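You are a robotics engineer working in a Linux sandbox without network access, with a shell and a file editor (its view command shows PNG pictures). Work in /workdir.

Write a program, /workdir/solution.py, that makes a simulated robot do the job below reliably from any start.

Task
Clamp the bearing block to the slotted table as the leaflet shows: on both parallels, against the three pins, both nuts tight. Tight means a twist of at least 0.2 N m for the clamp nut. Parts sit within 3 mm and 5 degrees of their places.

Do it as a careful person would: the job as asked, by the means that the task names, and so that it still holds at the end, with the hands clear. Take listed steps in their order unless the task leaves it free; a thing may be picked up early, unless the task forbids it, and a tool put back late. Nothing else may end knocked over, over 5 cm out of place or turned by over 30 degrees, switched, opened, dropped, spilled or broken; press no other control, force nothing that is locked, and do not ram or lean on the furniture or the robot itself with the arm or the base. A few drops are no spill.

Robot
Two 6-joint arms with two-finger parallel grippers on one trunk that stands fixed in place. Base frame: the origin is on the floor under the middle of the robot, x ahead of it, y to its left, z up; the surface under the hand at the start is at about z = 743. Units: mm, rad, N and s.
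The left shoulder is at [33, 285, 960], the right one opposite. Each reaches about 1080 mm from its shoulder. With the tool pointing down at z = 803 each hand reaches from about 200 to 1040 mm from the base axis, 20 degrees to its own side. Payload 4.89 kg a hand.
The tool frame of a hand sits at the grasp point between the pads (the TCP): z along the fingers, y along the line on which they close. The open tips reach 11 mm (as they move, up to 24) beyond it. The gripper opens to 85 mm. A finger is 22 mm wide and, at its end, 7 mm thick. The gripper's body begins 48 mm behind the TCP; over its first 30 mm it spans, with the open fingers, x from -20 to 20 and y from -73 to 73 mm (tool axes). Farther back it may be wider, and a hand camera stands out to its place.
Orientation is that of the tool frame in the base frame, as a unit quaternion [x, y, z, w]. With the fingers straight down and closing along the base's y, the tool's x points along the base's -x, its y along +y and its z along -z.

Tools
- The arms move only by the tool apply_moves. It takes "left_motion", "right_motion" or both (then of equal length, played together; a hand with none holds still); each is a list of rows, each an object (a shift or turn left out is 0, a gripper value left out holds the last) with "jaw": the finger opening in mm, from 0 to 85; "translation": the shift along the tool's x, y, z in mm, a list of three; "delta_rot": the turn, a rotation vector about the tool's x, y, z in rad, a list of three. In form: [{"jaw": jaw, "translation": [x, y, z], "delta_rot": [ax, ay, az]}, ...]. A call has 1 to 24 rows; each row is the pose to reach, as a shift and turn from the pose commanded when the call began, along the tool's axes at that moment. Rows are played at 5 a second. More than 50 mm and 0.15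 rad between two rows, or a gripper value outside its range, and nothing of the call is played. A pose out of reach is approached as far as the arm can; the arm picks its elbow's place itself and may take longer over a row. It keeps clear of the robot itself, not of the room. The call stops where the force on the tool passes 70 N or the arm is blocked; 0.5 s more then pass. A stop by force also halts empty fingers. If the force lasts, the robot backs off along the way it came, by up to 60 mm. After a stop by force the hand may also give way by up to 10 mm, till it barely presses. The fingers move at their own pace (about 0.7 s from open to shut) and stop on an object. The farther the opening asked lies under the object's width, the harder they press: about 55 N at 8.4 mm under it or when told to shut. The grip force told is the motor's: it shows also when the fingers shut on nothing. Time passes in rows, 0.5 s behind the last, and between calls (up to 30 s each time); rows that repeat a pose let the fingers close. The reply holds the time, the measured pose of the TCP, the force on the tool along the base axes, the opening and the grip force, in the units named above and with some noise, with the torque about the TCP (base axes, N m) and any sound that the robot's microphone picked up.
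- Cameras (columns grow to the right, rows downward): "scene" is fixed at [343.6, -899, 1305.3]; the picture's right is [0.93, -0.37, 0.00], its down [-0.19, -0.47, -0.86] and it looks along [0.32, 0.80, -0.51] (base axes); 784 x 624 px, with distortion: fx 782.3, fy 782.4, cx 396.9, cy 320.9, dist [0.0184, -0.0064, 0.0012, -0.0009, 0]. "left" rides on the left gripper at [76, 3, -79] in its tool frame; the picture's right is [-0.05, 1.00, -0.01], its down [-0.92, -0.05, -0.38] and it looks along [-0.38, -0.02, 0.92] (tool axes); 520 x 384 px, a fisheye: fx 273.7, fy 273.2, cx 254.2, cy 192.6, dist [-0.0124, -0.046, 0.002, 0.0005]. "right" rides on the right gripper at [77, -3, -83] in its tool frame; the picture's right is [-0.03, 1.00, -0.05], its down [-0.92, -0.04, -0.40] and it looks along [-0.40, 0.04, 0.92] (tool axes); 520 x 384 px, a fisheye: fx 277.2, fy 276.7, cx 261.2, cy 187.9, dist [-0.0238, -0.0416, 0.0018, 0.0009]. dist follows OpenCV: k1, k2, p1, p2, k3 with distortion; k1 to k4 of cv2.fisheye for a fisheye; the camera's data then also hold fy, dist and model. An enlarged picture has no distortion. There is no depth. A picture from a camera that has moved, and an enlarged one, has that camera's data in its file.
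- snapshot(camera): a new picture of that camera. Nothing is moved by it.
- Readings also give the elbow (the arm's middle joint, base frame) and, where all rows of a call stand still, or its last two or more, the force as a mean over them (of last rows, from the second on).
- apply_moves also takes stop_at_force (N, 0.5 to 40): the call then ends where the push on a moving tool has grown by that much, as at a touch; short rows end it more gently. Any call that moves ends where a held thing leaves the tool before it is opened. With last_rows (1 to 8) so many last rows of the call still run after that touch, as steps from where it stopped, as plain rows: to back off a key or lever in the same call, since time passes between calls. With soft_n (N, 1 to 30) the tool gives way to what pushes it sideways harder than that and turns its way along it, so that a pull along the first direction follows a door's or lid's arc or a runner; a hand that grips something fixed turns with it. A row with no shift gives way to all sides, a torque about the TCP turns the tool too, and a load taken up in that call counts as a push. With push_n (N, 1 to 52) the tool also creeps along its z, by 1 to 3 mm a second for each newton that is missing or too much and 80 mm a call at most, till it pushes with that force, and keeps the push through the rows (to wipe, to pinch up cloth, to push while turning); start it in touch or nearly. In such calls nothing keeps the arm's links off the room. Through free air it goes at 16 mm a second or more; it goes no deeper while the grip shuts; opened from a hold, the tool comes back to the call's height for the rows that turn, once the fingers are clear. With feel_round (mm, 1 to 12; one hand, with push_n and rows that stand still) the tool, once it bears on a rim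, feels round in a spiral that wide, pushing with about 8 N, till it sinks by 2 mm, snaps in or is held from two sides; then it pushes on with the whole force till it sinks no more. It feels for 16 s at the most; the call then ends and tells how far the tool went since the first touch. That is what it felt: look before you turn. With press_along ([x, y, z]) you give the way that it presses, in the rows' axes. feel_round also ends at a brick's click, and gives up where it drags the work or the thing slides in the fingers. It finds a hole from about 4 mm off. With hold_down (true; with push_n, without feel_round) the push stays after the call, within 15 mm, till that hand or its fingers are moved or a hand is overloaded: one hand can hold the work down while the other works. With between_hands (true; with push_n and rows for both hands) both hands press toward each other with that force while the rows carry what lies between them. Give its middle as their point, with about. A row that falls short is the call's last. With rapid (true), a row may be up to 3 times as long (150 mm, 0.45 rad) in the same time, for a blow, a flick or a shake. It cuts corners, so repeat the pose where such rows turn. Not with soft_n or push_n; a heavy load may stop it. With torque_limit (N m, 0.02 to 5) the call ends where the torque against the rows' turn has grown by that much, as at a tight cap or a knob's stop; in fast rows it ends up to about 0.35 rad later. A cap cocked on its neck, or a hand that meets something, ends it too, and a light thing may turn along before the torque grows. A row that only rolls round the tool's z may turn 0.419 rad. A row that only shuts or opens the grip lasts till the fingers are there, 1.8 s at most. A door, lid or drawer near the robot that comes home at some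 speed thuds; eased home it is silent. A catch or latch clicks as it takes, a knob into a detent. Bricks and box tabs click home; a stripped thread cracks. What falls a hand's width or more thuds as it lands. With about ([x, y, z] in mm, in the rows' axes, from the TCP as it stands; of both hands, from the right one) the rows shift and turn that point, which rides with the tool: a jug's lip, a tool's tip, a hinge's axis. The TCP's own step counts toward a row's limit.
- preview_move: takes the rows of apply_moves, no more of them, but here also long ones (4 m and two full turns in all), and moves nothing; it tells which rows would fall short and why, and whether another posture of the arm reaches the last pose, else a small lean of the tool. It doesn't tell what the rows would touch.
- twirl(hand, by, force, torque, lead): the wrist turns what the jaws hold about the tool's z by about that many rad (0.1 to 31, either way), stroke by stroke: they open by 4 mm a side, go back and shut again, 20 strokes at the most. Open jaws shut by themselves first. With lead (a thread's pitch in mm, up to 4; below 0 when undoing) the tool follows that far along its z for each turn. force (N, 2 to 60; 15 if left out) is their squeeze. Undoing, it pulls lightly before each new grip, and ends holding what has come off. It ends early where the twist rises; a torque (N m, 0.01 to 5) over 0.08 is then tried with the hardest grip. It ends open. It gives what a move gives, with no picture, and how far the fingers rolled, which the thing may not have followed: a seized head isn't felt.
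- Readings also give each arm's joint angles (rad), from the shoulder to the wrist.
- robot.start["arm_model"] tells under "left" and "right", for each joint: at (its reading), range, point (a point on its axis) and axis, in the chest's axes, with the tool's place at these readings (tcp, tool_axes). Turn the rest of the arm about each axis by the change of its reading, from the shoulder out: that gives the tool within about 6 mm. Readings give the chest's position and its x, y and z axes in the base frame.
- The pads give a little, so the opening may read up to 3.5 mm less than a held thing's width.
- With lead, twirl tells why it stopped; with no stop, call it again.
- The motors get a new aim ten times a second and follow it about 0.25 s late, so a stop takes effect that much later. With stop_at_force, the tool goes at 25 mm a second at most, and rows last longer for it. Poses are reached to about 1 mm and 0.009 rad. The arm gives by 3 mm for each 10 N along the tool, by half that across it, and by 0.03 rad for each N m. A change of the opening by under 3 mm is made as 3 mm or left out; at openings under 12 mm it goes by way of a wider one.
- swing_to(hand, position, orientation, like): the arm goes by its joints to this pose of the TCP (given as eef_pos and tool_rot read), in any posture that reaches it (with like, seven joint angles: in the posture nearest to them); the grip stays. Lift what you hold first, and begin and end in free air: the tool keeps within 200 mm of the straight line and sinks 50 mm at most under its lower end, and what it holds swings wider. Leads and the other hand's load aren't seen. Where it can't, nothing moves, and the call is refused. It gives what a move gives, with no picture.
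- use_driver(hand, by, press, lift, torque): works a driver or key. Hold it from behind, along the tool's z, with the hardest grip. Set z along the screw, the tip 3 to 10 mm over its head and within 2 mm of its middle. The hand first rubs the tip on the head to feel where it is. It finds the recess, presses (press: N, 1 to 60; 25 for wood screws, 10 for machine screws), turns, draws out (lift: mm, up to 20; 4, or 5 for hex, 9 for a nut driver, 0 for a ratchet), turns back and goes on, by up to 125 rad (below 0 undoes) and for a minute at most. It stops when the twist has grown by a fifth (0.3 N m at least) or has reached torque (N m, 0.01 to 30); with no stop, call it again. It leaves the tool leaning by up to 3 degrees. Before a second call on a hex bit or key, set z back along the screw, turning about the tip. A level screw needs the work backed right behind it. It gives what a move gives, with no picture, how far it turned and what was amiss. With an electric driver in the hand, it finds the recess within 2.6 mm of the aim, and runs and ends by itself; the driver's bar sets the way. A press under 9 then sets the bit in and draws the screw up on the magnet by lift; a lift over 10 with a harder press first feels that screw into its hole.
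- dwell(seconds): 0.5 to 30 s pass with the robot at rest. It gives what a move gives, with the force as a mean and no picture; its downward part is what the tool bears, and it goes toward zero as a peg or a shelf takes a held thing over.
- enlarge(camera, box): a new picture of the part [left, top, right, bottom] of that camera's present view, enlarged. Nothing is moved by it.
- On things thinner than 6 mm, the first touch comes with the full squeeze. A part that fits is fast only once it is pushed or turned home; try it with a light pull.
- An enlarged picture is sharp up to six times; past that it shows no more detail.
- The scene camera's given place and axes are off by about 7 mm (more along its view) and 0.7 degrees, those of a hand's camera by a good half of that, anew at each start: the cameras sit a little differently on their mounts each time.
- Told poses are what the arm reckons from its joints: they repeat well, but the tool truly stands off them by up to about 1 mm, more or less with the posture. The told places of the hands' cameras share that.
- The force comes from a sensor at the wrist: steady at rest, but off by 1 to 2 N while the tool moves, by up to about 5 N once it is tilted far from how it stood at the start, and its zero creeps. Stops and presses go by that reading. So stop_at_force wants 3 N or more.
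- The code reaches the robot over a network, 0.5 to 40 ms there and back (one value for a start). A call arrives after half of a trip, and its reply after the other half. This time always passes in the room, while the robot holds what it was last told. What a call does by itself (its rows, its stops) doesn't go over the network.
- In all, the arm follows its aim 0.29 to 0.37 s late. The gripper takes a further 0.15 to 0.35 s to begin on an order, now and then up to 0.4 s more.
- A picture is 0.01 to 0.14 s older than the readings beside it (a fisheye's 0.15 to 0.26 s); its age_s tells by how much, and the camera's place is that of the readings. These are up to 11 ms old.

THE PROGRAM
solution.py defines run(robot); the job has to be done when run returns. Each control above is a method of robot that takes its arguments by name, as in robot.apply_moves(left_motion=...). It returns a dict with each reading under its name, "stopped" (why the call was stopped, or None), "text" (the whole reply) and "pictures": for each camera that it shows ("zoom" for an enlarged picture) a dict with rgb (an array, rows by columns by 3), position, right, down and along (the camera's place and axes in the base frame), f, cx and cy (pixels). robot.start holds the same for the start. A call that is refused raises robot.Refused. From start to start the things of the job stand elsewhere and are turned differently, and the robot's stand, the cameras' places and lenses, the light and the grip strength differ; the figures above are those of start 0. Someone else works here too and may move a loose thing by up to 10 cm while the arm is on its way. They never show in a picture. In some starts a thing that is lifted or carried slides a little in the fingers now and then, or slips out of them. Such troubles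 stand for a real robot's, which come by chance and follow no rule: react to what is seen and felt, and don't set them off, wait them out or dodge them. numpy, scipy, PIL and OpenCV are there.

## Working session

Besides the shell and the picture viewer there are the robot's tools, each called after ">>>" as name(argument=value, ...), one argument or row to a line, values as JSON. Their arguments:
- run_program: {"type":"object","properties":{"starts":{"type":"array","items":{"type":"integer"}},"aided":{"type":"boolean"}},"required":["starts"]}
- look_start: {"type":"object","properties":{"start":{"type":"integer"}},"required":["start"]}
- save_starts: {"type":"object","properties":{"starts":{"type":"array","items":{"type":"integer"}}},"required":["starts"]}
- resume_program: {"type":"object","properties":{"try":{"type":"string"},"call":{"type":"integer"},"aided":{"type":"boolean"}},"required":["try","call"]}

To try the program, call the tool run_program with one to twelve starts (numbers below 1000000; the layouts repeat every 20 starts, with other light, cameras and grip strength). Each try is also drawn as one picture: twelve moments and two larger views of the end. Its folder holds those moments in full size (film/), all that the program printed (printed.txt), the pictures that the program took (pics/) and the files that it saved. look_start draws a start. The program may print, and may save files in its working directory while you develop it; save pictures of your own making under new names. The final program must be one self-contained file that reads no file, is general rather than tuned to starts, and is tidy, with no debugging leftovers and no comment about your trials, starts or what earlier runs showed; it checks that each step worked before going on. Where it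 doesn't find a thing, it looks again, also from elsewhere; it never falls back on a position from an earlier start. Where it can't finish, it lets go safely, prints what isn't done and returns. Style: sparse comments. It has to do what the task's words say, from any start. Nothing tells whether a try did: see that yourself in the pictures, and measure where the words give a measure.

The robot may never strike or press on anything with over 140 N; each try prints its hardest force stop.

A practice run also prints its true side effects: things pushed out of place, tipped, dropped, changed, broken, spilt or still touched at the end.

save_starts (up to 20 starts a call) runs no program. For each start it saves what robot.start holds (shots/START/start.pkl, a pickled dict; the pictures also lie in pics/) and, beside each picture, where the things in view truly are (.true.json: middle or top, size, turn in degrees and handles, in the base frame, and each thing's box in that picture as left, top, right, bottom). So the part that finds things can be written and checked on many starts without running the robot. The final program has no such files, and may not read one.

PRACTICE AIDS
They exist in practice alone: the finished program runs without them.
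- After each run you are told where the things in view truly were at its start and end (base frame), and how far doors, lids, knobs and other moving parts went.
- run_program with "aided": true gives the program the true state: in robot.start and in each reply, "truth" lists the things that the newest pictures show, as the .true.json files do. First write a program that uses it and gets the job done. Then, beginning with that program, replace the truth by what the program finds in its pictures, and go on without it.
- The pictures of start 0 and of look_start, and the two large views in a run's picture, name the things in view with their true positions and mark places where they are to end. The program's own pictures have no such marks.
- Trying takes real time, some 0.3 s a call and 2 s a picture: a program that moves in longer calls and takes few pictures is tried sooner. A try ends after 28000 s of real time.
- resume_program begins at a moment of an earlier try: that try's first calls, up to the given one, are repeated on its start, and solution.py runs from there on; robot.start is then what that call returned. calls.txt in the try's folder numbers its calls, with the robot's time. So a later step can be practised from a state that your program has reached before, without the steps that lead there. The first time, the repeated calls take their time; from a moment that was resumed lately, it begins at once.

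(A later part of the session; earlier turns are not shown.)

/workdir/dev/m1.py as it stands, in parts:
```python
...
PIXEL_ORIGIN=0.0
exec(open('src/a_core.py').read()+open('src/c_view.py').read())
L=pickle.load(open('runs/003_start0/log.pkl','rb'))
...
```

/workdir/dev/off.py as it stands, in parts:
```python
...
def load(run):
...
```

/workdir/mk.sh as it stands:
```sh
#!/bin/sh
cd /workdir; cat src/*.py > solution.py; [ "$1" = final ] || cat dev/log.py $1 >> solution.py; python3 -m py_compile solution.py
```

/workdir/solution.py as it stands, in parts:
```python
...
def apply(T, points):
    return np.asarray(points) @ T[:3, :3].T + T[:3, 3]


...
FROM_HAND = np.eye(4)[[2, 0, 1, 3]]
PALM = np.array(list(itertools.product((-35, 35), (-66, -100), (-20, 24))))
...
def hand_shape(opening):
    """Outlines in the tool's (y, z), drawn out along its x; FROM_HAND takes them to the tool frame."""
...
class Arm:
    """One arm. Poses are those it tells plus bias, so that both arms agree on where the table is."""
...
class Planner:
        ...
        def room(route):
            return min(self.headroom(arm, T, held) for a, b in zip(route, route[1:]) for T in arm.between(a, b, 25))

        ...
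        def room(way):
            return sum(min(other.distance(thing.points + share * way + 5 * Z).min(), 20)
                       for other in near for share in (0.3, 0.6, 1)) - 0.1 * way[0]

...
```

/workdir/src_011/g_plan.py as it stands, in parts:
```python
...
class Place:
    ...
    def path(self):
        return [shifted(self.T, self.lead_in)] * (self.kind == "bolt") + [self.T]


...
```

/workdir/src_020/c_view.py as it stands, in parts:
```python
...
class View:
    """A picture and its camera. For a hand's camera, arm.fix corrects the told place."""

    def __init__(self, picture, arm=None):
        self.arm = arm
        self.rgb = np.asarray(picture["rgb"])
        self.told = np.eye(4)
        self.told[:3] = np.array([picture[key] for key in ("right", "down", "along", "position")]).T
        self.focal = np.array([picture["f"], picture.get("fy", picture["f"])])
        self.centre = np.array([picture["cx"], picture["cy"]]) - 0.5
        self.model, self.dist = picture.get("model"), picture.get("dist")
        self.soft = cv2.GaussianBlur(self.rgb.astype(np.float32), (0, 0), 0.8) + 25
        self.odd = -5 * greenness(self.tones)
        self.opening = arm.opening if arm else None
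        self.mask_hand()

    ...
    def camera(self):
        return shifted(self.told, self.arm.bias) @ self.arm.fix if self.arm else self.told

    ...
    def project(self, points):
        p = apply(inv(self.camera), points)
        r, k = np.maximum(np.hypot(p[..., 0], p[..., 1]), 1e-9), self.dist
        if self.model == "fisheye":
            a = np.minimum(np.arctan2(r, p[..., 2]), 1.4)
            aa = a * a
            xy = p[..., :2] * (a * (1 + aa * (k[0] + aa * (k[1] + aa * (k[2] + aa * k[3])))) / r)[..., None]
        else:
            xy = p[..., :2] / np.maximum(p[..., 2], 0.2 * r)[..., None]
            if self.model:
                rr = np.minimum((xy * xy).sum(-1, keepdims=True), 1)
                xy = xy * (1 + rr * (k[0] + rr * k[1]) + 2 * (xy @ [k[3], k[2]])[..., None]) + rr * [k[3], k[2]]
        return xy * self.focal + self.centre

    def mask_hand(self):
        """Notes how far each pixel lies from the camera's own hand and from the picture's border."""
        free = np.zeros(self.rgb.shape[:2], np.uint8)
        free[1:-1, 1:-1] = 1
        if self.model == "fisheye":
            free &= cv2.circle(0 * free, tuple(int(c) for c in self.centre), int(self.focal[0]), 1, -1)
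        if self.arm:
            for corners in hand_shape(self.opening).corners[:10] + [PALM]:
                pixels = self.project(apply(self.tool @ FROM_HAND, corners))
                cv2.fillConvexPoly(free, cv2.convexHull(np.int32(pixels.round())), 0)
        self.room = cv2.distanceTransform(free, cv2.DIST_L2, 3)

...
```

```bash
cd /workdir && sed -n 301,600p src/h_job.py
```

```text
class Fitter(Handler):
    def sight(self, T, rise):
        """Looks from over a place on the table: the place as this posture of the arm tells it, and the view."""
        view = self.hover(T, rise)
        marks = [self.bench.table] + [thing for thing in self.bench.things if thing.place and thing.kind == "pin"]
        far = Veil(lambda points: norm(points - T[:3, 3]) > 110)
        D, _ = fit([view], marks, (0.7, 0.7, 0, 0, 0, 0.004), (2, 1.5, 1, 0.7),
                   self.bench.others() + self.carried() + [far], pose(T[:3, 3]))
        return D @ T, view

    def seat(self, T, depth):
        """Lowers the held part into or over its counterpart, feeling round if it lands on the rim."""
        if self.lower(T, depth + 4) > 6:
            self.arm.play([self.arm.aim] * 2, push_n=10, feel_round=4)
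            self.arm.aim = self.arm.tool
            if (self.arm.tool @ self.held.T - T)[2, 3] > 6:
                raise Trouble(f"the {self.held.kind} did not go home")

    def set_down(self, T, place):
        T, _ = self.sight(T, 35)
        if abs(self.lower(T, 5) - 1) > 4.5:
            raise Trouble(f"the {place.kind} does not bear on the table")

    def set_pin(self, T, place):
        depth = (TOP - LEDGE) * self.bench.scale
        self.seat(self.sight(T, depth + 30)[0], depth)

    def set_bolt(self, T, place):
        """Stands the bolt on the ledge at the slot's mouth and slides it in."""
        entry, view = self.sight(shifted(T, place.lead_in), 25)
        bolt = self.held.at(view.tool @ self.held.T)
        self.held.T = inv(view.tool) @ fitted([view], bolt, (0.3, 0.3, 0, 0, 0, 0.04), (2, 1, 0.7), frame=bolt.T).T
        floor = self.lower(entry, 5, 5)
        if abs(floor - 1) > 4.5:
            raise Trouble("the bolt does not stand on the ledge")
        self.arm.feel(self.holding(shifted(entry, -place.lead_in), floor), 16, step=4)

    def set_block(self, T, place):
        """Just over the parallels, pushes the block against the back pins and the side pin; then sets it down."""
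        axes = self.bench.table.T[:3, :3]
        T, _ = self.sight(T, 45)
        clear = shifted(T, axes @ (2.5, -2.5, 0))
        if self.arm.feel(self.holding(clear, 25), 6, step=5) or self.lower(clear, 5) > 6:
            raise Trouble("the block met something on its way down")
        self.arm.go(shifted(self.arm.aim, 2.5 * Z))
        for way in (Y, -X):
            if not self.arm.feel(shifted(self.arm.aim, 8 * axes @ way), 5, step=1):
                raise Trouble("the block did not meet the pins")
        if not self.arm.feel(shifted(self.arm.aim, axes @ (1.5, -1.2, -7)), 8):
            raise Trouble("the block does not bear on the parallels")

    def aim_at_bolt(self, T, place):
        """Brings the held part over its bolt: its pose when it is down, and how far the bolt stands over that."""
        bolt = next(t for t in self.bench.things if t.kind == "bolt" and t.place and t.place.side == place.side)
        above = bolt.points[:, 2].max() - place.T[2, 3]
        off = apply(inv(place.T), bolt.T[:3, 3]) * [place.kind == "nut", 1, 0]
        return self.sight(shifted(T, place.T[:3, :3] @ off), above + 20)[0], above

    def set_strap(self, T, place):
        self.seat(*self.aim_at_bolt(T, place))

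    def set_nut(self, T, place):
        """Starts the nut with one long stroke, tries it with a light pull, and runs it down."""
        arm = self.arm
        T, above = self.aim_at_bolt(turned(T, (arm.posture(self.holding(T))[1] + ROLL - 0.3) * Z), place)
        self.lower(T, above + 3)
        arm.screw(ROLL - arm.roll, PITCH * self.bench.scale, 0.14, self.carried()[0].middle, torque_limit=0.25)
        started = arm.aim
        if not arm.feel(shifted(started, 5 * Z), 4, step=1):
            raise Trouble("the nut did not catch the thread")
        self.centre_nut(place, started)
        self.run_down(place, (started @ self.held.T - place.T)[2, 3])

    def nut_offset(self, place, tool):
        return (tool @ self.held.T - place.T)[:3, 3] * [1, 1, 0]

    def centre_nut(self, place, tool):
        self.arm.feel(shifted(tool, -self.nut_offset(place, tool)), 15)

    def grip_nut(self, T, roll):
        """Takes a new grip on the nut at T, with the wrist at that roll; returns the twist read at rest."""
        arm = self.arm
        arm.set_jaw(self.width + 8)
        idle, axis = arm.twist, apply(T, (4.5 * self.bench.scale + fingertip(self.width)) * Z)
        arm.play(arm.between(arm.aim, shifted(attitude((0, 0, 0), lean_and_spin(arm.aim)[1] + 0.1), axis)))
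        arm.screw(roll - arm.roll)
        if not arm.grip(self.width):
            raise Dropped("the nut came off the bolt")
        self.held.T = inv(arm.aim) @ T
        return idle

    def shift_nut(self, place):
        """Slackens a nut that has drawn up beside its place, and slides it there with its bolt."""
        arm = self.arm
        idle = self.grip_nut(shifted(place.T, self.nut_offset(place, arm.tool)), ROLL)
        arm.screw(-1)
        while arm.roll > 2 - ROLL and arm.twist < idle - 0.08:
            arm.screw(-0.4, step=0.1)
        arm.screw(-1.5)
        self.centre_nut(place, arm.aim)

    def run_down(self, place, height):
        arm, lead, shifts = self.arm, PITCH * self.bench.scale, 0
        for _ in range(18):
            idle = self.grip_nut(shifted(place.T, max(height, 0) * Z), -ROLL)
            roll = arm.roll
            snug = arm.screw(ROLL - roll, lead * (height > 0), 0.4 if height > lead else 0.2, torque_limit=0.25)
            height -= lead * (arm.roll - roll) / (2 * np.pi)
            if snug and height > 2.5:
                arm.screw(roll - arm.roll, lead)
            elif snug and shifts < 2 and abs(self.nut_offset(place, arm.tool) @ place.T[:3, 0]) > 1.5:
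                self.shift_nut(place)
                shifts += 1
            elif snug and self.tighten(idle):
                return
        raise Trouble("the nut did not get tight")

    def tighten(self, idle):
        """Turns on in small steps until the twist stays well over what is asked, or the pads can't raise it more."""
        twists = [0.0] * 3
        while self.arm.roll < ROLL and len(twists) < 60:
            self.arm.screw(0.12 if twists[-1] < 2 * TIGHT else 0.04, step=0.04)
            twists.append(self.arm.twist - idle)
            if np.mean(twists[-4:]) > TIGHT * max(1.2, 2.4 - 0.05 * len(twists)):
                return True
        return False

    def mount(self, hop, place):
        """Takes a part to its place and checks how it sits there."""
        kind, engaged = place.kind, place.engages(hop.thing)
        self.take(hop)
        if engaged and kind == "bolt":
            self.arm.feel(self.holding(hop.end), 16, step=4)
        elif self.lift(8 if engaged else 30):
            getattr(self, "set_" + kind, self.set_down)(hop.end, place)
        elif engaged:
            self.shift_nut(place)
            self.run_down(place, 0)
        else:
            raise Trouble(f"the {kind} is stuck")
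        thing = self.let_go(shifted(hop.end, (self.carried()[0].T - hop.end)[:3, 3] * [1, 1, 0]), hop.release)
        if thing.score > 0.35 and not place.suits(thing, 2.2, 0.04):
            # One view can take a shadow for an edge.
            self.verify(self.round_table(), thing)
            if not place.suits(thing, 2.6 if engaged else 2.2, 0.04):
                raise Trouble(f"the {kind} sits off its place")
        thing.place = place
        if thing.score <= 0.35:
            raise Mislaid(f"the {kind} is not seen in its place", thing)
        if kind == "pin":
            thing.T = hop.end


# ---------------------------------------------------------------- the job

class Job(Fitter):
    def __init__(self, robot):
        super().__init__(robot)
        self.places, self.shelved = [], []

    def loose(self, kind):
        """The loose parts of a kind; if one is missing, the whole bench is looked over again."""
        bench = self.bench
        for aside in (0.6, -0.6):
            if kind in bench.missing():
                bench.detect([view for arm in self.arms for view in self.overview(arm, bench.table.T, aside)])
                for point in sorted(bench.riddles, key=lambda point: norm(point - bench.table.middle))[:3]:
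                    if kind in bench.missing():
                        self.search(point)
            if kind in bench.missing():
                self.inspect()
        found = [thing for thing in bench.things if thing.kind == kind and not thing.place]
        if not found:
            raise Hopeless(f"a {kind} was not found")
        return sorted(found, key=lambda thing: -thing.score)

    def make_way(self, things, places):
        """Puts a part on a free spot: one that can't go straight to its place, or else one that is in the way."""
        fresh = [thing for thing in things if thing not in self.shelved]
        spots = np.array([thing.middle for thing in fresh] or [place.path[0][:3, 3] for place in places])
        others = [thing for thing in self.bench.others(*things, *self.shelved)
                  if thing.kind in STEPS and not thing.place and thing.distance(spots).min() < 110]
        others.sort(key=lambda other: other.distance(spots).min())
        for thing in places[0].blockers() + fresh + others[:2]:
            while self.bench.burden(thing):
                thing = self.bench.burden(thing)[0]
            hop = not any(place.engages(thing) for place in self.places) and self.planner.detour(thing)
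            if hop:
                self.take(hop)
                if not self.lift():
                    raise Trouble(f"the {thing.kind} is stuck")
                thing = self.put_aside(hop.end, hop.release)
                self.shelved += [thing] * any((thing.T @ S)[2, 2] > 0.9 for S in flips(thing))
                return
        stroke = not any(place.engages(things[0]) for place in self.places) and self.planner.stroke(things[0])
        if stroke:
            self.drag(*stroke)
        raise Mislaid(f"no way to grip the {things[0].kind} was found", things[0])

    def fill(self, places):
        """Brings a part to one of the places of a step, and inspects the table when the step is complete."""
        things, options = self.loose(places[0].kind)[:len(places)], []
        for thing in things:
            for place in [place for place in places if place.engages(thing)] or places:
                if not self.bench.burden(thing) and not set(place.blockers()) - {thing}:
                    far = 0.03 * norm(place.model.middle - thing.middle)
                    limit = min([hop.cost for hop, _ in options] + [190 if thing in self.shelved else 100])
                    hop = self.planner.hop(thing, [(far, place.path)], limit)
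                    options += [(hop, place)] * bool(hop)
        if not options:
            return self.make_way(things, places)
        self.mount(*options[-1])
        return self.inspect() if len(places) == 1 else None

    def recover(self, trouble):
        """Gets the hand empty again, and finds what has gone astray."""
        if isinstance(trouble, Dropped):
            self.held = None
            self.arm.set_jaw(self.width + 6)
            self.search(self.arm.tool[:3, 3])
        elif isinstance(trouble, Mislaid):
            self.search(trouble.thing.middle)
        elif self.held:
            shelf = self.lift(12) and self.planner.shelf(self.arm, self.held, self.width)
            if shelf:
                self.put_aside(*shelf)
            else:
                self.arm.feel(shifted(self.arm.aim, -250 * Z), 5, step=5)
                self.let_go(self.carried()[0].T, self.width + 8)
            self.inspect()

    def open_places(self):
        places = [place for place in self.places if not place.thing]
        return [place for place in places if place.kind == places[0].kind]

    def work(self):
        self.survey()
        self.places = [Place(self.bench, kind, *spot) for kind, spots in STEPS.items() for spot in spots]
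        trouble, most, patience = None, 0, 14
        while patience and (trouble or self.open_places()):
            try:
                self.recover(trouble) if trouble else self.fill(self.open_places())
                trouble = None
            except Trouble as new:
                trouble = new
            done = sum(bool(place.thing) for place in self.places)
            most, patience = (done, 14) if done > most else (most, patience - 1)
        if self.open_places():
            raise Hopeless(trouble or "no part could be brought to its place")

    def withdraw(self):
        """Sets down what is still held and takes the working arm back."""
        with contextlib.suppress(Trouble):
            if self.held:
                self.arm.feel(shifted(self.arm.aim, -250 * Z), 5, step=5)
                self.let_go(self.carried()[0].T, self.width + 8)
        self.held = None
        with contextlib.suppress(Trouble):
            self.use(None)


def run(robot):
    job = Job(robot)
    try:
        job.work()
    except (Trouble, Hopeless) as reason:
        undone = [place.kind for place in job.places if not place.thing] or list(STEPS)
        print(f"Not finished: {reason}. Not in place: {', '.join(undone)}.")
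    finally:
        job.withdraw()
```

```bash
cd /workdir && grep -n "View(" src/*.py && timeout 60 python3 - <<'E'
import pickle,glob,collections
c=collections.Counter()
for f in glob.glob('shots/*/start.pkl'):
    s=pickle.load(open(f,'rb'))
    for k,p in s['pictures'].items(): c[k,p.get('model')]+=1
print(c)
E
timeout 60 python3 - <<'E'
import ast,re,collections
src=open('/workdir/solution.py').read()
t=ast.parse(src)
defs=set()
for n in ast.walk(t):
    if isinstance(n,(ast.FunctionDef,ast.ClassDef)): defs.add(n.name)
    if isinstance(n,ast.Attribute) and isinstance(n.ctx,ast.Store): defs.add(n.attr)
for n in t.body:
    if isinstance(n,ast.Assign):
        for m in ast.walk(n):
            if isinstance(m,ast.Name) and isinstance(m.ctx,ast.Store): defs.add(m.id)
used=collections.Counter()
for n in ast.walk(t):
    if isinstance(n,ast.Name) and isinstance(n.ctx,ast.Load): used[n.id]+=1
    if isinstance(n,ast.Attribute) and isinstance(n.ctx,ast.Load): used[n.attr]+=1
print('unused', sorted(d for d in defs if not used[d]))
for f in ast.walk(t):
    if isinstance(f,ast.FunctionDef):
        loads={m.id for m in ast.walk(f) if isinstance(m,ast.Name) and isinstance(m.ctx,ast.Load)}
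        stores={m.id for m in ast.walk(f) if isinstance(m,ast.Name) and isinstance(m.ctx,ast.Store)}|{a.arg for a in f.args.args}
        u=stores-loads-{'_','self'}
        if u: print(f.name,u)
E
grep -n "print(\|open(\|truth\|#" solution.py
```

```text
src/d_arm.py:168:        return View(picture, self)
Counter({('scene', 'radial'): 20, ('right', 'fisheye'): 20, ('left', 'fisheye'): 20})
unused ['run', 'set_block', 'set_bolt', 'set_nut', 'set_pin', 'set_strap']
hides {'eye'}
set_pin {'place'}
set_block {'place'}
13:# ---------------------------------------------------------------- poses
74:# ---------------------------------------------------------------- shapes
153:# ---------------------------------------------------------------- the set-up, in mm at scale 1
154:# Table axes: x to the robot's right along the slots, y away from it, z up from the bench.
160:# The leaflet's steps, and where the foot of each part belongs.
205:# The half turns that leave a part as it was, and the faces it can lie on, as directions that then point down.
212:# What bounds the room over the bench that the table is bolted to.
276:# ---------------------------------------------------------------- the gripper
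313:# ---------------------------------------------------------------- pictures
516:# ---------------------------------------------------------------- arms
684:# ---------------------------------------------------------------- finding the table and the leaflet
761:# ---------------------------------------------------------------- finding the parts
854:    def footprint(self, thing):
858:        return grown(np.any([self.footprint(thing) for thing in things], axis=0), margin)
968:                if blob[self.footprint(thing)].sum() > 0.3 * self.footprint(thing).sum():
969:                    # From afar, the collar of an upturned nut shows only faintly.
985:# ---------------------------------------------------------------- finding a part that has fallen anyhow
1099:# ---------------------------------------------------------------- choosing a grip
1102:# Per kind: the point that is gripped, the lines to close along, the width, how far the tips pass the point, a cost.
1116:# The face that a part is stood on in between, where one move can't set it upright.
1405:# ---------------------------------------------------------------- moving about and looking
1514:        # Of a bolt in the slot only the shank shows, and that faintly.
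1578:# ---------------------------------------------------------------- taking parts and setting them down
1698:# ---------------------------------------------------------------- fitting each kind of part
1846:            # One view can take a shadow for an edge.
1857:# ---------------------------------------------------------------- the job
1971:        print(f"Not finished: {reason}. Not in place: {', '.join(undone)}.")
```

```bash
cd /workdir && cp -r src src_023 && timeout 60 python3 - <<'E'
p='src/c_view.py'
s=open(p).read()
def sub(a,b):
    global s
    assert s.count(a)==1,a
    s=s.replace(a,b)
sub('''    """A picture and its camera. For a hand's camera, arm.fix corrects the told place."""

    def __init__(self, picture, arm=None):''','''    """A picture from a hand's fisheye camera; arm.fix corrects the camera's told place."""

    def __init__(self, picture, arm):''')
sub('''        self.model, self.dist = picture.get("model"), picture.get("dist")
''','''        self.dist = picture["dist"]
''')
sub("arm.opening if arm else None","arm.opening")
sub(" @ self.arm.fix if self.arm else self.told"," @ self.arm.fix")
a=s.index('        if self.model == "fisheye":\n            a = np')
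b=s.index('        return xy * self.focal')
s=s[:a]+'''        a = np.minimum(np.arctan2(r, p[..., 2]), 1.4)
        aa = a * a
        xy = p[..., :2] * (a * (1 + aa * (k[0] + aa * (k[1] + aa * (k[2] + aa * k[3])))) / r)[..., None]
'''+s[b:]
a=s.index('        if self.model == "fisheye":\n            free')
b=s.index('        self.room = ')
s=s[:a]+'''        free &= cv2.circle(0 * free, tuple(int(c) for c in self.centre), int(self.focal[0]), 1, -1)
        for corners in hand_shape(self.opening).corners[:10] + [PALM]:
            pixels = self.project(apply(self.tool @ FROM_HAND, corners))
            cv2.fillConvexPoly(free, cv2.convexHull(np.int32(pixels.round())), 0)
'''+s[b:]
open(p,'w').write(s)
E
diff src_023/c_view.py src/c_view.py; grep -n "\.model\b" src/*.py; sh mk.sh final && wc -l solution.py && md5sum solution.py && tail -12 solution.py && timeout 100 python3 - <<'E'
import pickle,numpy as np,solution as S
class R: start=pickle.load(open('shots/3/start.pkl','rb'))
a=S.Arm(R,'left'); v=S.View(R.start['pictures']['left'],a); print(v.project(np.array([[600,100,743.]])), v.room.max())
E
```

```text
6c6
<     """A picture and its camera. For a hand's camera, arm.fix corrects the told place."""
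---
>     """A picture from a hand's fisheye camera; arm.fix corrects the camera's told place."""
8c8
<     def __init__(self, picture, arm=None):
---
>     def __init__(self, picture, arm):
15c15
<         self.model, self.dist = picture.get("model"), picture.get("dist")
---
>         self.dist = picture["dist"]
18c18
<         self.opening = arm.opening if arm else None
---
>         self.opening = arm.opening
27c27
<         return shifted(self.told, self.arm.bias) @ self.arm.fix if self.arm else self.told
---
>         return shifted(self.told, self.arm.bias) @ self.arm.fix
40,48c40,42
<         if self.model == "fisheye":
<             a = np.minimum(np.arctan2(r, p[..., 2]), 1.4)
<             aa = a * a
<             xy = p[..., :2] * (a * (1 + aa * (k[0] + aa * (k[1] + aa * (k[2] + aa * k[3])))) / r)[..., None]
<         else:
<             xy = p[..., :2] / np.maximum(p[..., 2], 0.2 * r)[..., None]
<             if self.model:
<                 rr = np.minimum((xy * xy).sum(-1, keepdims=True), 1)
<                 xy = xy * (1 + rr * (k[0] + rr * k[1]) + 2 * (xy @ [k[3], k[2]])[..., None]) + rr * [k[3], k[2]]
---
>         a = np.minimum(np.arctan2(r, p[..., 2]), 1.4)
>         aa = a * a
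>         xy = p[..., :2] * (a * (1 + aa * (k[0] + aa * (k[1] + aa * (k[2] + aa * k[3])))) / r)[..., None]
55,60c49,52
<         if self.model == "fisheye":
<             free &= cv2.circle(0 * free, tuple(int(c) for c in self.centre), int(self.focal[0]), 1, -1)
<         if self.arm:
<             for corners in hand_shape(self.opening).corners[:10] + [PALM]:
<                 pixels = self.project(apply(self.tool @ FROM_HAND, corners))
<                 cv2.fillConvexPoly(free, cv2.convexHull(np.int32(pixels.round())), 0)
---
>         free &= cv2.circle(0 * free, tuple(int(c) for c in self.centre), int(self.focal[0]), 1, -1)
>         for corners in hand_shape(self.opening).corners[:10] + [PALM]:
>             pixels = self.project(apply(self.tool @ FROM_HAND, corners))
>             cv2.fillConvexPoly(free, cv2.convexHull(np.int32(pixels.round())), 0)
src/g_plan.py:280:        self.model = Thing(kind, bench.shapes[kind], self.T)
src/g_plan.py:294:        return norm(thing.middle - self.model.middle) < shift and min(turns) < turn
src/g_plan.py:305:        return [thing for T in sweep for thing in self.bench.above(self.model.at(T))
src/h_job.py:507:                    far = 0.03 * norm(place.model.middle - thing.middle)
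1965 solution.py
49db6960b775793f21cfc2f7ae1e56a5  solution.py
            self.use(None)


def run(robot):
    job = Job(robot)
    try:
        job.work()
    except (Trouble, Hopeless) as reason:
        undone = [place.kind for place in job.places if not place.thing] or list(STEPS)
        print(f"Not finished: {reason}. Not in place: {', '.join(undone)}.")
    finally:
        job.withdraw()
[[138.85571065 135.94021968]] 135.07622
```

>>> run_program(
  starts=[69,70,71,72,73,74],
)

```text
start 69: the program ran to its end; ended at 1214 s after 604 calls; force stops 0; side effects: none; picture: runs/024_start69/film.png
truly, at the start (base frame, mm): bearing block middle [842.0, -385.0, 744.0], turned 104.0 degrees; stop pin middle [905.0, 190.0, 755.0], turned -73.0 degrees; stop pin middle [686.0, 151.0, 755.0], turned -78.0 degrees; stop pin middle [850.0, -19.0, 755.0], turned 5.0 degrees; tee bolt middle [716.0, 92.0, 769.0], turned -117.0 degrees; ground parallel middle [627.0, 125.0, 741.0], turned -93.0 degrees; stepped packer middle [744.0, 259.0, 756.0], turned -109.0 degrees; slotted strap middle [555.0, 63.0, 740.0], turned -66.0 degrees; tee bolt middle [569.0, -326.0, 769.0], turned -101.0 degrees; ground parallel middle [525.0, -219.0, 741.0], turned 168.0 degrees; stepped packer middle [643.0, -440.0, 756.0], turned 37.0 degrees; slotted strap middle [534.0, -128.0, 740.0], turned -26.0 degrees; clamp nut middle [711.0, 186.0, 741.0], turned -178.0 degrees; clamp nut middle [731.0, -445.0, 741.0], turned 157.0 degrees; dowel block middle [813.0, 113.0, 745.0], turned -64.0 degrees; die spring middle [634.0, -595.0, 758.0], turned -102.0 degrees
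truly, at the end (base frame, mm): bearing block middle [704.0, -110.0, 786.0], turned -93.0 degrees; stop pin middle [736.0, -84.0, 768.0], turned -71.0 degrees; stop pin middle [733.0, -140.0, 768.0], turned 64.0 degrees; tee bolt middle [707.0, -47.0, 782.0], turned -96.0 degrees; ground parallel middle [719.0, -111.0, 769.0], turned -93.0 degrees; stepped packer middle [709.0, -6.0, 784.0], turned 87.0 degrees; slotted strap middle [699.0, -182.0, 802.0], turned -93.0 degrees; tee bolt middle [700.0, -174.0, 782.0], turned -96.0 degrees; ground parallel middle [687.0, -110.0, 769.0], turned -93.0 degrees; stepped packer middle [697.0, -215.0, 784.0], turned -93.0 degrees; slotted strap middle [707.0, -39.0, 802.0], turned 87.0 degrees; clamp nut middle [707.0, -47.0, 815.0], turned 141.0 degrees; clamp nut middle [700.0, -174.0, 815.0], turned 128.0 degrees

start 70: the program ran to its end; ended at 1429 s after 708 calls; force stops 0; side effects: none; picture: runs/024_start70/film.png
truly, at the start (base frame, mm): bearing block middle [987.0, -334.0, 754.0], turned -144.0 degrees; stop pin middle [824.0, 379.0, 765.0], turned 159.0 degrees; stop pin middle [898.0, 232.0, 765.0], turned 163.0 degrees; stop pin middle [807.0, 177.0, 773.0], turned -76.0 degrees; tee bolt middle [671.0, 203.0, 779.0], turned -88.0 degrees; ground parallel middle [837.0, 363.0, 751.0], turned -165.0 degrees; stepped packer middle [570.0, 307.0, 766.0], turned 116.0 degrees; slotted strap middle [592.0, 135.0, 750.0], turned 33.0 degrees; tee bolt middle [746.0, -228.0, 779.0], turned -93.0 degrees; ground parallel middle [578.0, -3.0, 751.0], turned -116.0 degrees; stepped packer middle [748.0, -480.0, 766.0], turned -145.0 degrees; slotted strap middle [818.0, -283.0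, 750.0], turned 80.0 degrees; clamp nut middle [724.0, 358.0, 751.0], turned -97.0 degrees; clamp nut middle [584.0, -335.0, 751.0], turned -143.0 degrees; die spring middle [811.0, -498.0, 769.0], turned -87.0 degrees; leaflet middle [986.0, -8.0, 876.0], turned -87.0 degrees
truly, at the end (base frame, mm): bearing block middle [743.0, -33.0, 796.0], turned -87.0 degrees; stop pin middle [775.0, -59.0, 778.0], turned 71.0 degrees; tee bolt middle [738.0, 31.0, 792.0], turned -90.0 degrees; ground parallel middle [758.0, -32.0, 779.0], turned 93.0 degrees; stepped packer middle [735.0, 74.0, 794.0], turned 93.0 degrees; slotted strap middle [737.0, 40.0, 813.0], turned 94.0 degrees; tee bolt middle [745.0, -96.0, 792.0], turned -90.0 degrees; ground parallel middle [726.0, -34.0, 779.0], turned -87.0 degrees; stepped packer middle [748.0, -140.0, 794.0], turned -87.0 degrees; slotted strap middle [746.0, -106.0, 813.0], turned -87.0 degrees; clamp nut middle [738.0, 31.0, 826.0], turned 125.0 degrees; clamp nut middle [745.0, -96.0, 826.0], turned 63.0 degrees

start 71: the program ran to its end; ended at 1046 s after 532 calls; force stops 0; side effects: none; picture: runs/024_start71/film.png
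truly, at the start (base frame, mm): bearing block middle [921.0, -108.0, 744.0], turned -175.0 degrees; stop pin middle [796.0, 471.0, 755.0], turned -84.0 degrees; stop pin middle [781.0, 420.0, 755.0], turned -44.0 degrees; stop pin middle [797.0, 161.0, 755.0], turned 158.0 degrees; tee bolt middle [585.0, 335.0, 768.0], turned -80.0 degrees; ground parallel middle [488.0, 172.0, 741.0], turned -163.0 degrees; stepped packer middle [513.0, 416.0, 756.0], turned -15.0 degrees; slotted strap middle [639.0, 287.0, 740.0], turned -20.0 degrees; tee bolt middle [815.0, -159.0, 768.0], turned -77.0 degrees; ground parallel middle [823.0, 103.0, 741.0], turned 158.0 degrees; stepped packer middle [828.0, -68.0, 756.0], turned 109.0 degrees; slotted strap middle [511.0, 71.0, 740.0], turned 18.0 degrees; clamp nut middle [604.0, 396.0, 741.0], turned 67.0 degrees; clamp nut middle [653.0, -195.0, 741.0], turned 78.0 degrees; dowel block middle [709.0, 368.0, 745.0], turned -59.0 degrees
truly, at the end (base frame, mm): bearing block middle [693.0, 108.0, 785.0], turned -77.0 degrees; stop pin middle [728.0, 87.0, 767.0], turned -80.0 degrees; stop pin middle [716.0, 141.0, 768.0], turned 152.0 degrees; ground parallel middle [677.0, 103.0, 768.0], turned 103.0 degrees; stepped packer middle [669.0, 208.0, 783.0], turned 103.0 degrees; slotted strap middle [676.0, 175.0, 801.0], turned 103.0 degrees; tee bolt middle [706.0, 45.0, 781.0], turned 100.0 degrees; ground parallel middle [708.0, 111.0, 768.0], turned 103.0 degrees; stepped packer middle [716.0, 7.0, 783.0], turned -76.0 degrees; slotted strap middle [708.0, 39.0, 801.0], turned -77.0 degrees; clamp nut middle [678.0, 167.0, 813.0], turned -62.0 degrees; clamp nut middle [706.0, 46.0, 813.0], turned 46.0 degrees

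start 72: the program ran to its end; ended at 962 s after 487 calls; force stops 0; side effects: none; picture: runs/024_start72/film.png
truly, at the start (base frame, mm): bearing block middle [709.0, -322.0, 751.0], turned 109.0 degrees; stop pin middle [663.0, 301.0, 763.0], turned -60.0 degrees; stop pin middle [744.0, 90.0, 763.0], turned 165.0 degrees; stop pin middle [768.0, -1.0, 763.0], turned -79.0 degrees; tee bolt middle [498.0, 92.0, 776.0], turned -72.0 degrees; ground parallel middle [393.0, 11.0, 748.0], turned -120.0 degrees; stepped packer middle [852.0, 254.0, 764.0], turned -46.0 degrees; slotted strap middle [451.0, -92.0, 747.0], turned -178.0 degrees; tee bolt middle [563.0, -247.0, 776.0], turned -88.0 degrees; ground parallel middle [455.0, 202.0, 748.0], turned -134.0 degrees; stepped packer middle [637.0, -275.0, 764.0], turned -7.0 degrees; slotted strap middle [501.0, -269.0, 747.0], turned -14.0 degrees; clamp nut middle [531.0, 188.0, 748.0], turned 110.0 degrees; clamp nut middle [547.0, -363.0, 748.0], turned -41.0 degrees; dowel block middle [687.0, 218.0, 752.0], turned -147.0 degrees; die spring middle [488.0, -543.0, 765.0], turned -146.0 degrees
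truly, at the end (base frame, mm): bearing block middle [591.0, -57.0, 794.0], turned -97.0 degrees; stop pin middle [618.0, -89.0, 776.0], turned -75.0 degrees; stop pin middle [626.0, -32.0, 776.0], turned -76.0 degrees; tee bolt middle [598.0, 8.0, 790.0], turned -100.0 degrees; ground parallel middle [575.0, -55.0, 777.0], turned -97.0 degrees; stepped packer middle [604.0, 48.0, 792.0], turned 83.0 degrees; slotted strap middle [581.0, -129.0, 810.0], turned -96.0 degrees; tee bolt middle [582.0, -120.0, 790.0], turned -100.0 degrees; ground parallel middle [607.0, -58.0, 777.0], turned 83.0 degrees; stepped packer middle [578.0, -162.0, 792.0], turned -97.0 degrees; slotted strap middle [599.0, 16.0, 810.0], turned 83.0 degrees; clamp nut middle [598.0, 8.0, 823.0], turned 38.0 degrees; clamp nut middle [582.0, -120.0, 823.0], turned -105.0 degrees; die spring middle [488.0, -543.0, 765.0], turned -146.0 degrees; stripper nut middle [403.0, -598.0, 749.0], turned 131.0 degrees

start 73: the program ran to its end; ended at 985 s after 490 calls; force stops 0; side effects: none; picture: runs/024_start73/film.png
truly, at the start (base frame, mm): bearing block middle [726.0, -320.0, 749.0], turned -40.0 degrees; stop pin middle [926.0, 51.0, 760.0], turned -76.0 degrees; stop pin middle [829.0, 148.0, 760.0], turned 33.0 degrees; stop pin middle [685.0, 58.0, 760.0], turned 117.0 degrees; tee bolt middle [507.0, 38.0, 773.0], turned -144.0 degrees; ground parallel middle [683.0, -379.0, 746.0], turned -55.0 degrees; stepped packer middle [734.0, -69.0, 761.0], turned -16.0 degrees; slotted strap middle [555.0, 236.0, 745.0], turned -6.0 degrees; tee bolt middle [530.0, -285.0, 773.0], turned -123.0 degrees; ground parallel middle [417.0, -116.0, 746.0], turned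 -83.0 degrees; stepped packer middle [482.0, -211.0, 761.0], turned 146.0 degrees; slotted strap middle [477.0, 153.0, 745.0], turned 148.0 degrees; clamp nut middle [656.0, 276.0, 746.0], turned 82.0 degrees; clamp nut middle [474.0, -409.0, 746.0], turned 64.0 degrees; dowel block middle [708.0, 159.0, 750.0], turned -133.0 degrees; leaflet middle [933.0, -213.0, 872.0], turned -96.0 degrees
truly, at the end (base frame, mm): bearing block middle [629.0, -116.0, 790.0], turned 83.0 degrees; stop pin middle [656.0, -147.0, 772.0], turned -52.0 degrees; stop pin middle [662.0, -93.0, 772.0], turned 15.0 degrees; stop pin middle [653.0, -69.0, 772.0], turned 117.0 degrees; tee bolt middle [636.0, -55.0, 786.0], turned -100.0 degrees; ground parallel middle [644.0, -119.0, 773.0], turned 83.0 degrees; stepped packer middle [642.0, -15.0, 788.0], turned 82.0 degrees; slotted strap middle [619.0, -187.0, 806.0], turned -98.0 degrees; tee bolt middle [620.0, -178.0, 786.0], turned -100.0 degrees; ground parallel middle [612.0, -114.0, 773.0], turned -97.0 degrees; stepped packer middle [615.0, -219.0, 788.0], turned -97.0 degrees; slotted strap middle [637.0, -47.0, 806.0], turned 83.0 degrees; clamp nut middle [636.0, -55.0, 818.0], turned 61.0 degrees; clamp nut middle [620.0, -178.0, 818.0], turned 124.0 degrees; die spring middle [542.0, -587.0, 763.0], turned -40.0 degrees

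start 74: the program ran to its end; ended at 993 s after 488 calls; force stops 0; side effects: none; picture: runs/024_start74/film.png
truly, at the start (base frame, mm): bearing block middle [768.0, -316.0, 747.0], turned -124.0 degrees; stop pin middle [995.0, 179.0, 758.0], turned -19.0 degrees; stop pin middle [846.0, 164.0, 765.0], turned 167.0 degrees; stop pin middle [754.0, 134.0, 758.0], turned 149.0 degrees; tee bolt middle [782.0, 174.0, 771.0], turned -122.0 degrees; ground parallel middle [640.0, 187.0, 745.0], turned -68.0 degrees; stepped packer middle [778.0, 314.0, 759.0], turned -46.0 degrees; slotted strap middle [577.0, 1.0, 744.0], turned -2.0 degrees; tee bolt middle [649.0, -270.0, 771.0], turned -99.0 degrees; ground parallel middle [586.0, -167.0, 745.0], turned 29.0 degrees; stepped packer middle [658.0, -486.0, 759.0], turned -28.0 degrees; slotted strap middle [841.0, -460.0, 744.0], turned -101.0 degrees; clamp nut middle [707.0, 197.0, 745.0], turned 61.0 degrees; clamp nut middle [703.0, -440.0, 745.0], turned -28.0 degrees; die spring middle [608.0, -527.0, 763.0], turned -63.0 degrees; dowel block middle [846.0, 164.0, 748.0], turned -70.0 degrees
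truly, at the end (base frame, mm): bearing block middle [743.0, -45.0, 787.0], turned -99.0 degrees; stop pin middle [768.0, -76.0, 770.0], turned -39.0 degrees; stop pin middle [776.0, -24.0, 770.0], turned 137.0 degrees; tee bolt middle [752.0, 14.0, 783.0], turned -102.0 degrees; ground parallel middle [758.0, -47.0, 771.0], turned -99.0 degrees; stepped packer middle [758.0, 52.0, 785.0], turned 81.0 degrees; slotted strap middle [733.0, -113.0, 802.0], turned -99.0 degrees; tee bolt middle [733.0, -106.0, 783.0], turned -102.0 degrees; ground parallel middle [728.0, -43.0, 771.0], turned 81.0 degrees; stepped packer middle [727.0, -143.0, 785.0], turned -99.0 degrees; slotted strap middle [754.0, 22.0, 802.0], turned 82.0 degrees; clamp nut middle [752.0, 14.0, 815.0], turned -144.0 degrees; clamp nut middle [733.0, -106.0, 815.0], turned 25.0 degrees; die spring middle [608.0, -527.0, 763.0], turned -63.0 degrees
```

```bash
cd /workdir && ls runs/024_start70 runs/024_start70/film && for d in runs/024_*; do echo $d; cat $d/printed.txt; done; head -30 runs/024_start70/calls.txt; tail -5 runs/024_start70/calls.txt; cut -d' ' -f2- runs/024_start70/calls.txt | sed 's/[0-9.]\+/N/g' | sort | uniq -c
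```

```text
runs/024_start70:
calls.txt
film
film.png
pics
printed.txt
solution.py

runs/024_start70/film:
00_0s.png
01_47s.png
02_83s.png
03_145s.png
04_207s.png
05_333s.png
06_464s.png
07_686s.png
08_805s.png
09_999s.png
10_1171s.png
11_1429s.png
runs/024_start69
runs/024_start70
runs/024_start71
runs/024_start72
runs/024_start73
runs/024_start74
1 1.8 s apply_moves
2 4.4 s apply_moves
3 7.1 s apply_moves
4 7.1 s snapshot
5 9.7 s apply_moves
6 12.3 s apply_moves
7 12.4 s snapshot
8 16.4 s apply_moves
9 16.4 s snapshot
10 18.8 s apply_moves
11 18.9 s snapshot
12 22.5 s apply_moves
13 22.5 s snapshot
14 24.9 s apply_moves
15 24.9 s snapshot
16 28.6 s apply_moves
17 28.6 s snapshot
18 31.0 s apply_moves
19 31.1 s snapshot
20 36.1 s apply_moves
21 41.1 s apply_moves
22 41.1 s snapshot
23 43.6 s apply_moves
24 43.6 s snapshot
25 47.2 s apply_moves
26 47.3 s snapshot
27 49.7 s apply_moves
28 49.7 s snapshot
29 52.0 s apply_moves
30 52.0 s snapshot
704 1417.6 s snapshot
705 1421.0 s apply_moves
706 1421.0 s snapshot
707 1427.2 s apply_moves
708 1428.8 s apply_moves
    481 N s apply_moves
    227 N s snapshot
```

View /workdir/runs/024_start70/film.png

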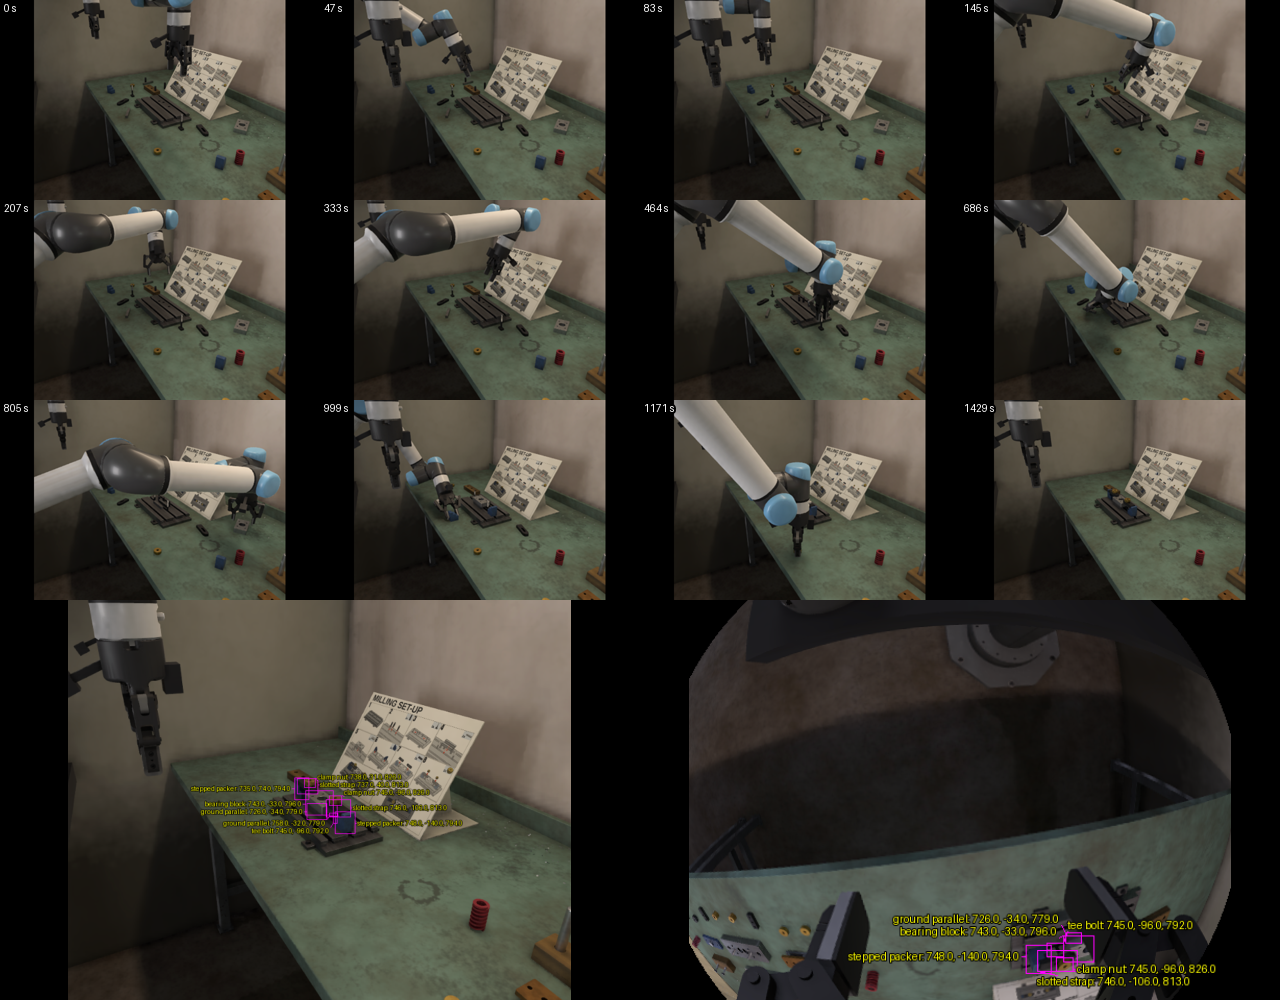

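```bash
cd /workdir && ls runs/024_start70/pics | head -8; ls runs/024_start70/pics | wc -l; cat > dev/sheet.py <<'E'
import sys,glob,cv2,numpy as np,os
def sheet(files,cols,size,out,crop=None):
    ims=[]
    for f in files:
        im=cv2.imread(f)
        if crop: im=im[crop[1]:crop[3],crop[0]:crop[2]]
        im=cv2.resize(im,size,interpolation=cv2.INTER_AREA)
        im=np.uint8(255*(im/255.)**0.7)
        cv2.putText(im,f.split('/')[1].split('start')[1]+':'+os.path.basename(f)[:-4],(2,11),0,0.38,(0,255,255),1)
        ims.append(im)
    while len(ims)%cols: ims.append(0*ims[0])
    cv2.imwrite(out,np.vstack([np.hstack(ims[i:i+cols]) for i in range(0,len(ims),cols)]))
def pics(d): return sorted(f for f in glob.glob(d+'/pics/*.png') if 'scene' not in f)
if sys.argv[1]=='end':
    fs=[]
    for d in sorted(glob.glob('runs/%s_*'%sys.argv[2])): p=pics(d); fs+=[p[-6],p[-4],p[-1]]
    sheet(fs,3,(480,300),'v/a.png',(100,30,420,230))
else:
    p=pics(glob.glob('runs/'+sys.argv[1])[0])[int(sys.argv[2]):int(sys.argv[3])]
    cols=int(sys.argv[4]); w=1600//cols
    sheet(p,cols,(w,w*384//520),sys.argv[5] if len(sys.argv)>5 else 'v/b.png')
E
timeout 60 python3 dev/sheet.py end 024; timeout 60 python3 dev/sheet.py 024_start70 36 156 10
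```

```text
000_left.json
000_left.png
000_right.json
000_right.png
000_scene.json
000_scene.png
005_left.json
005_left.png
460
```

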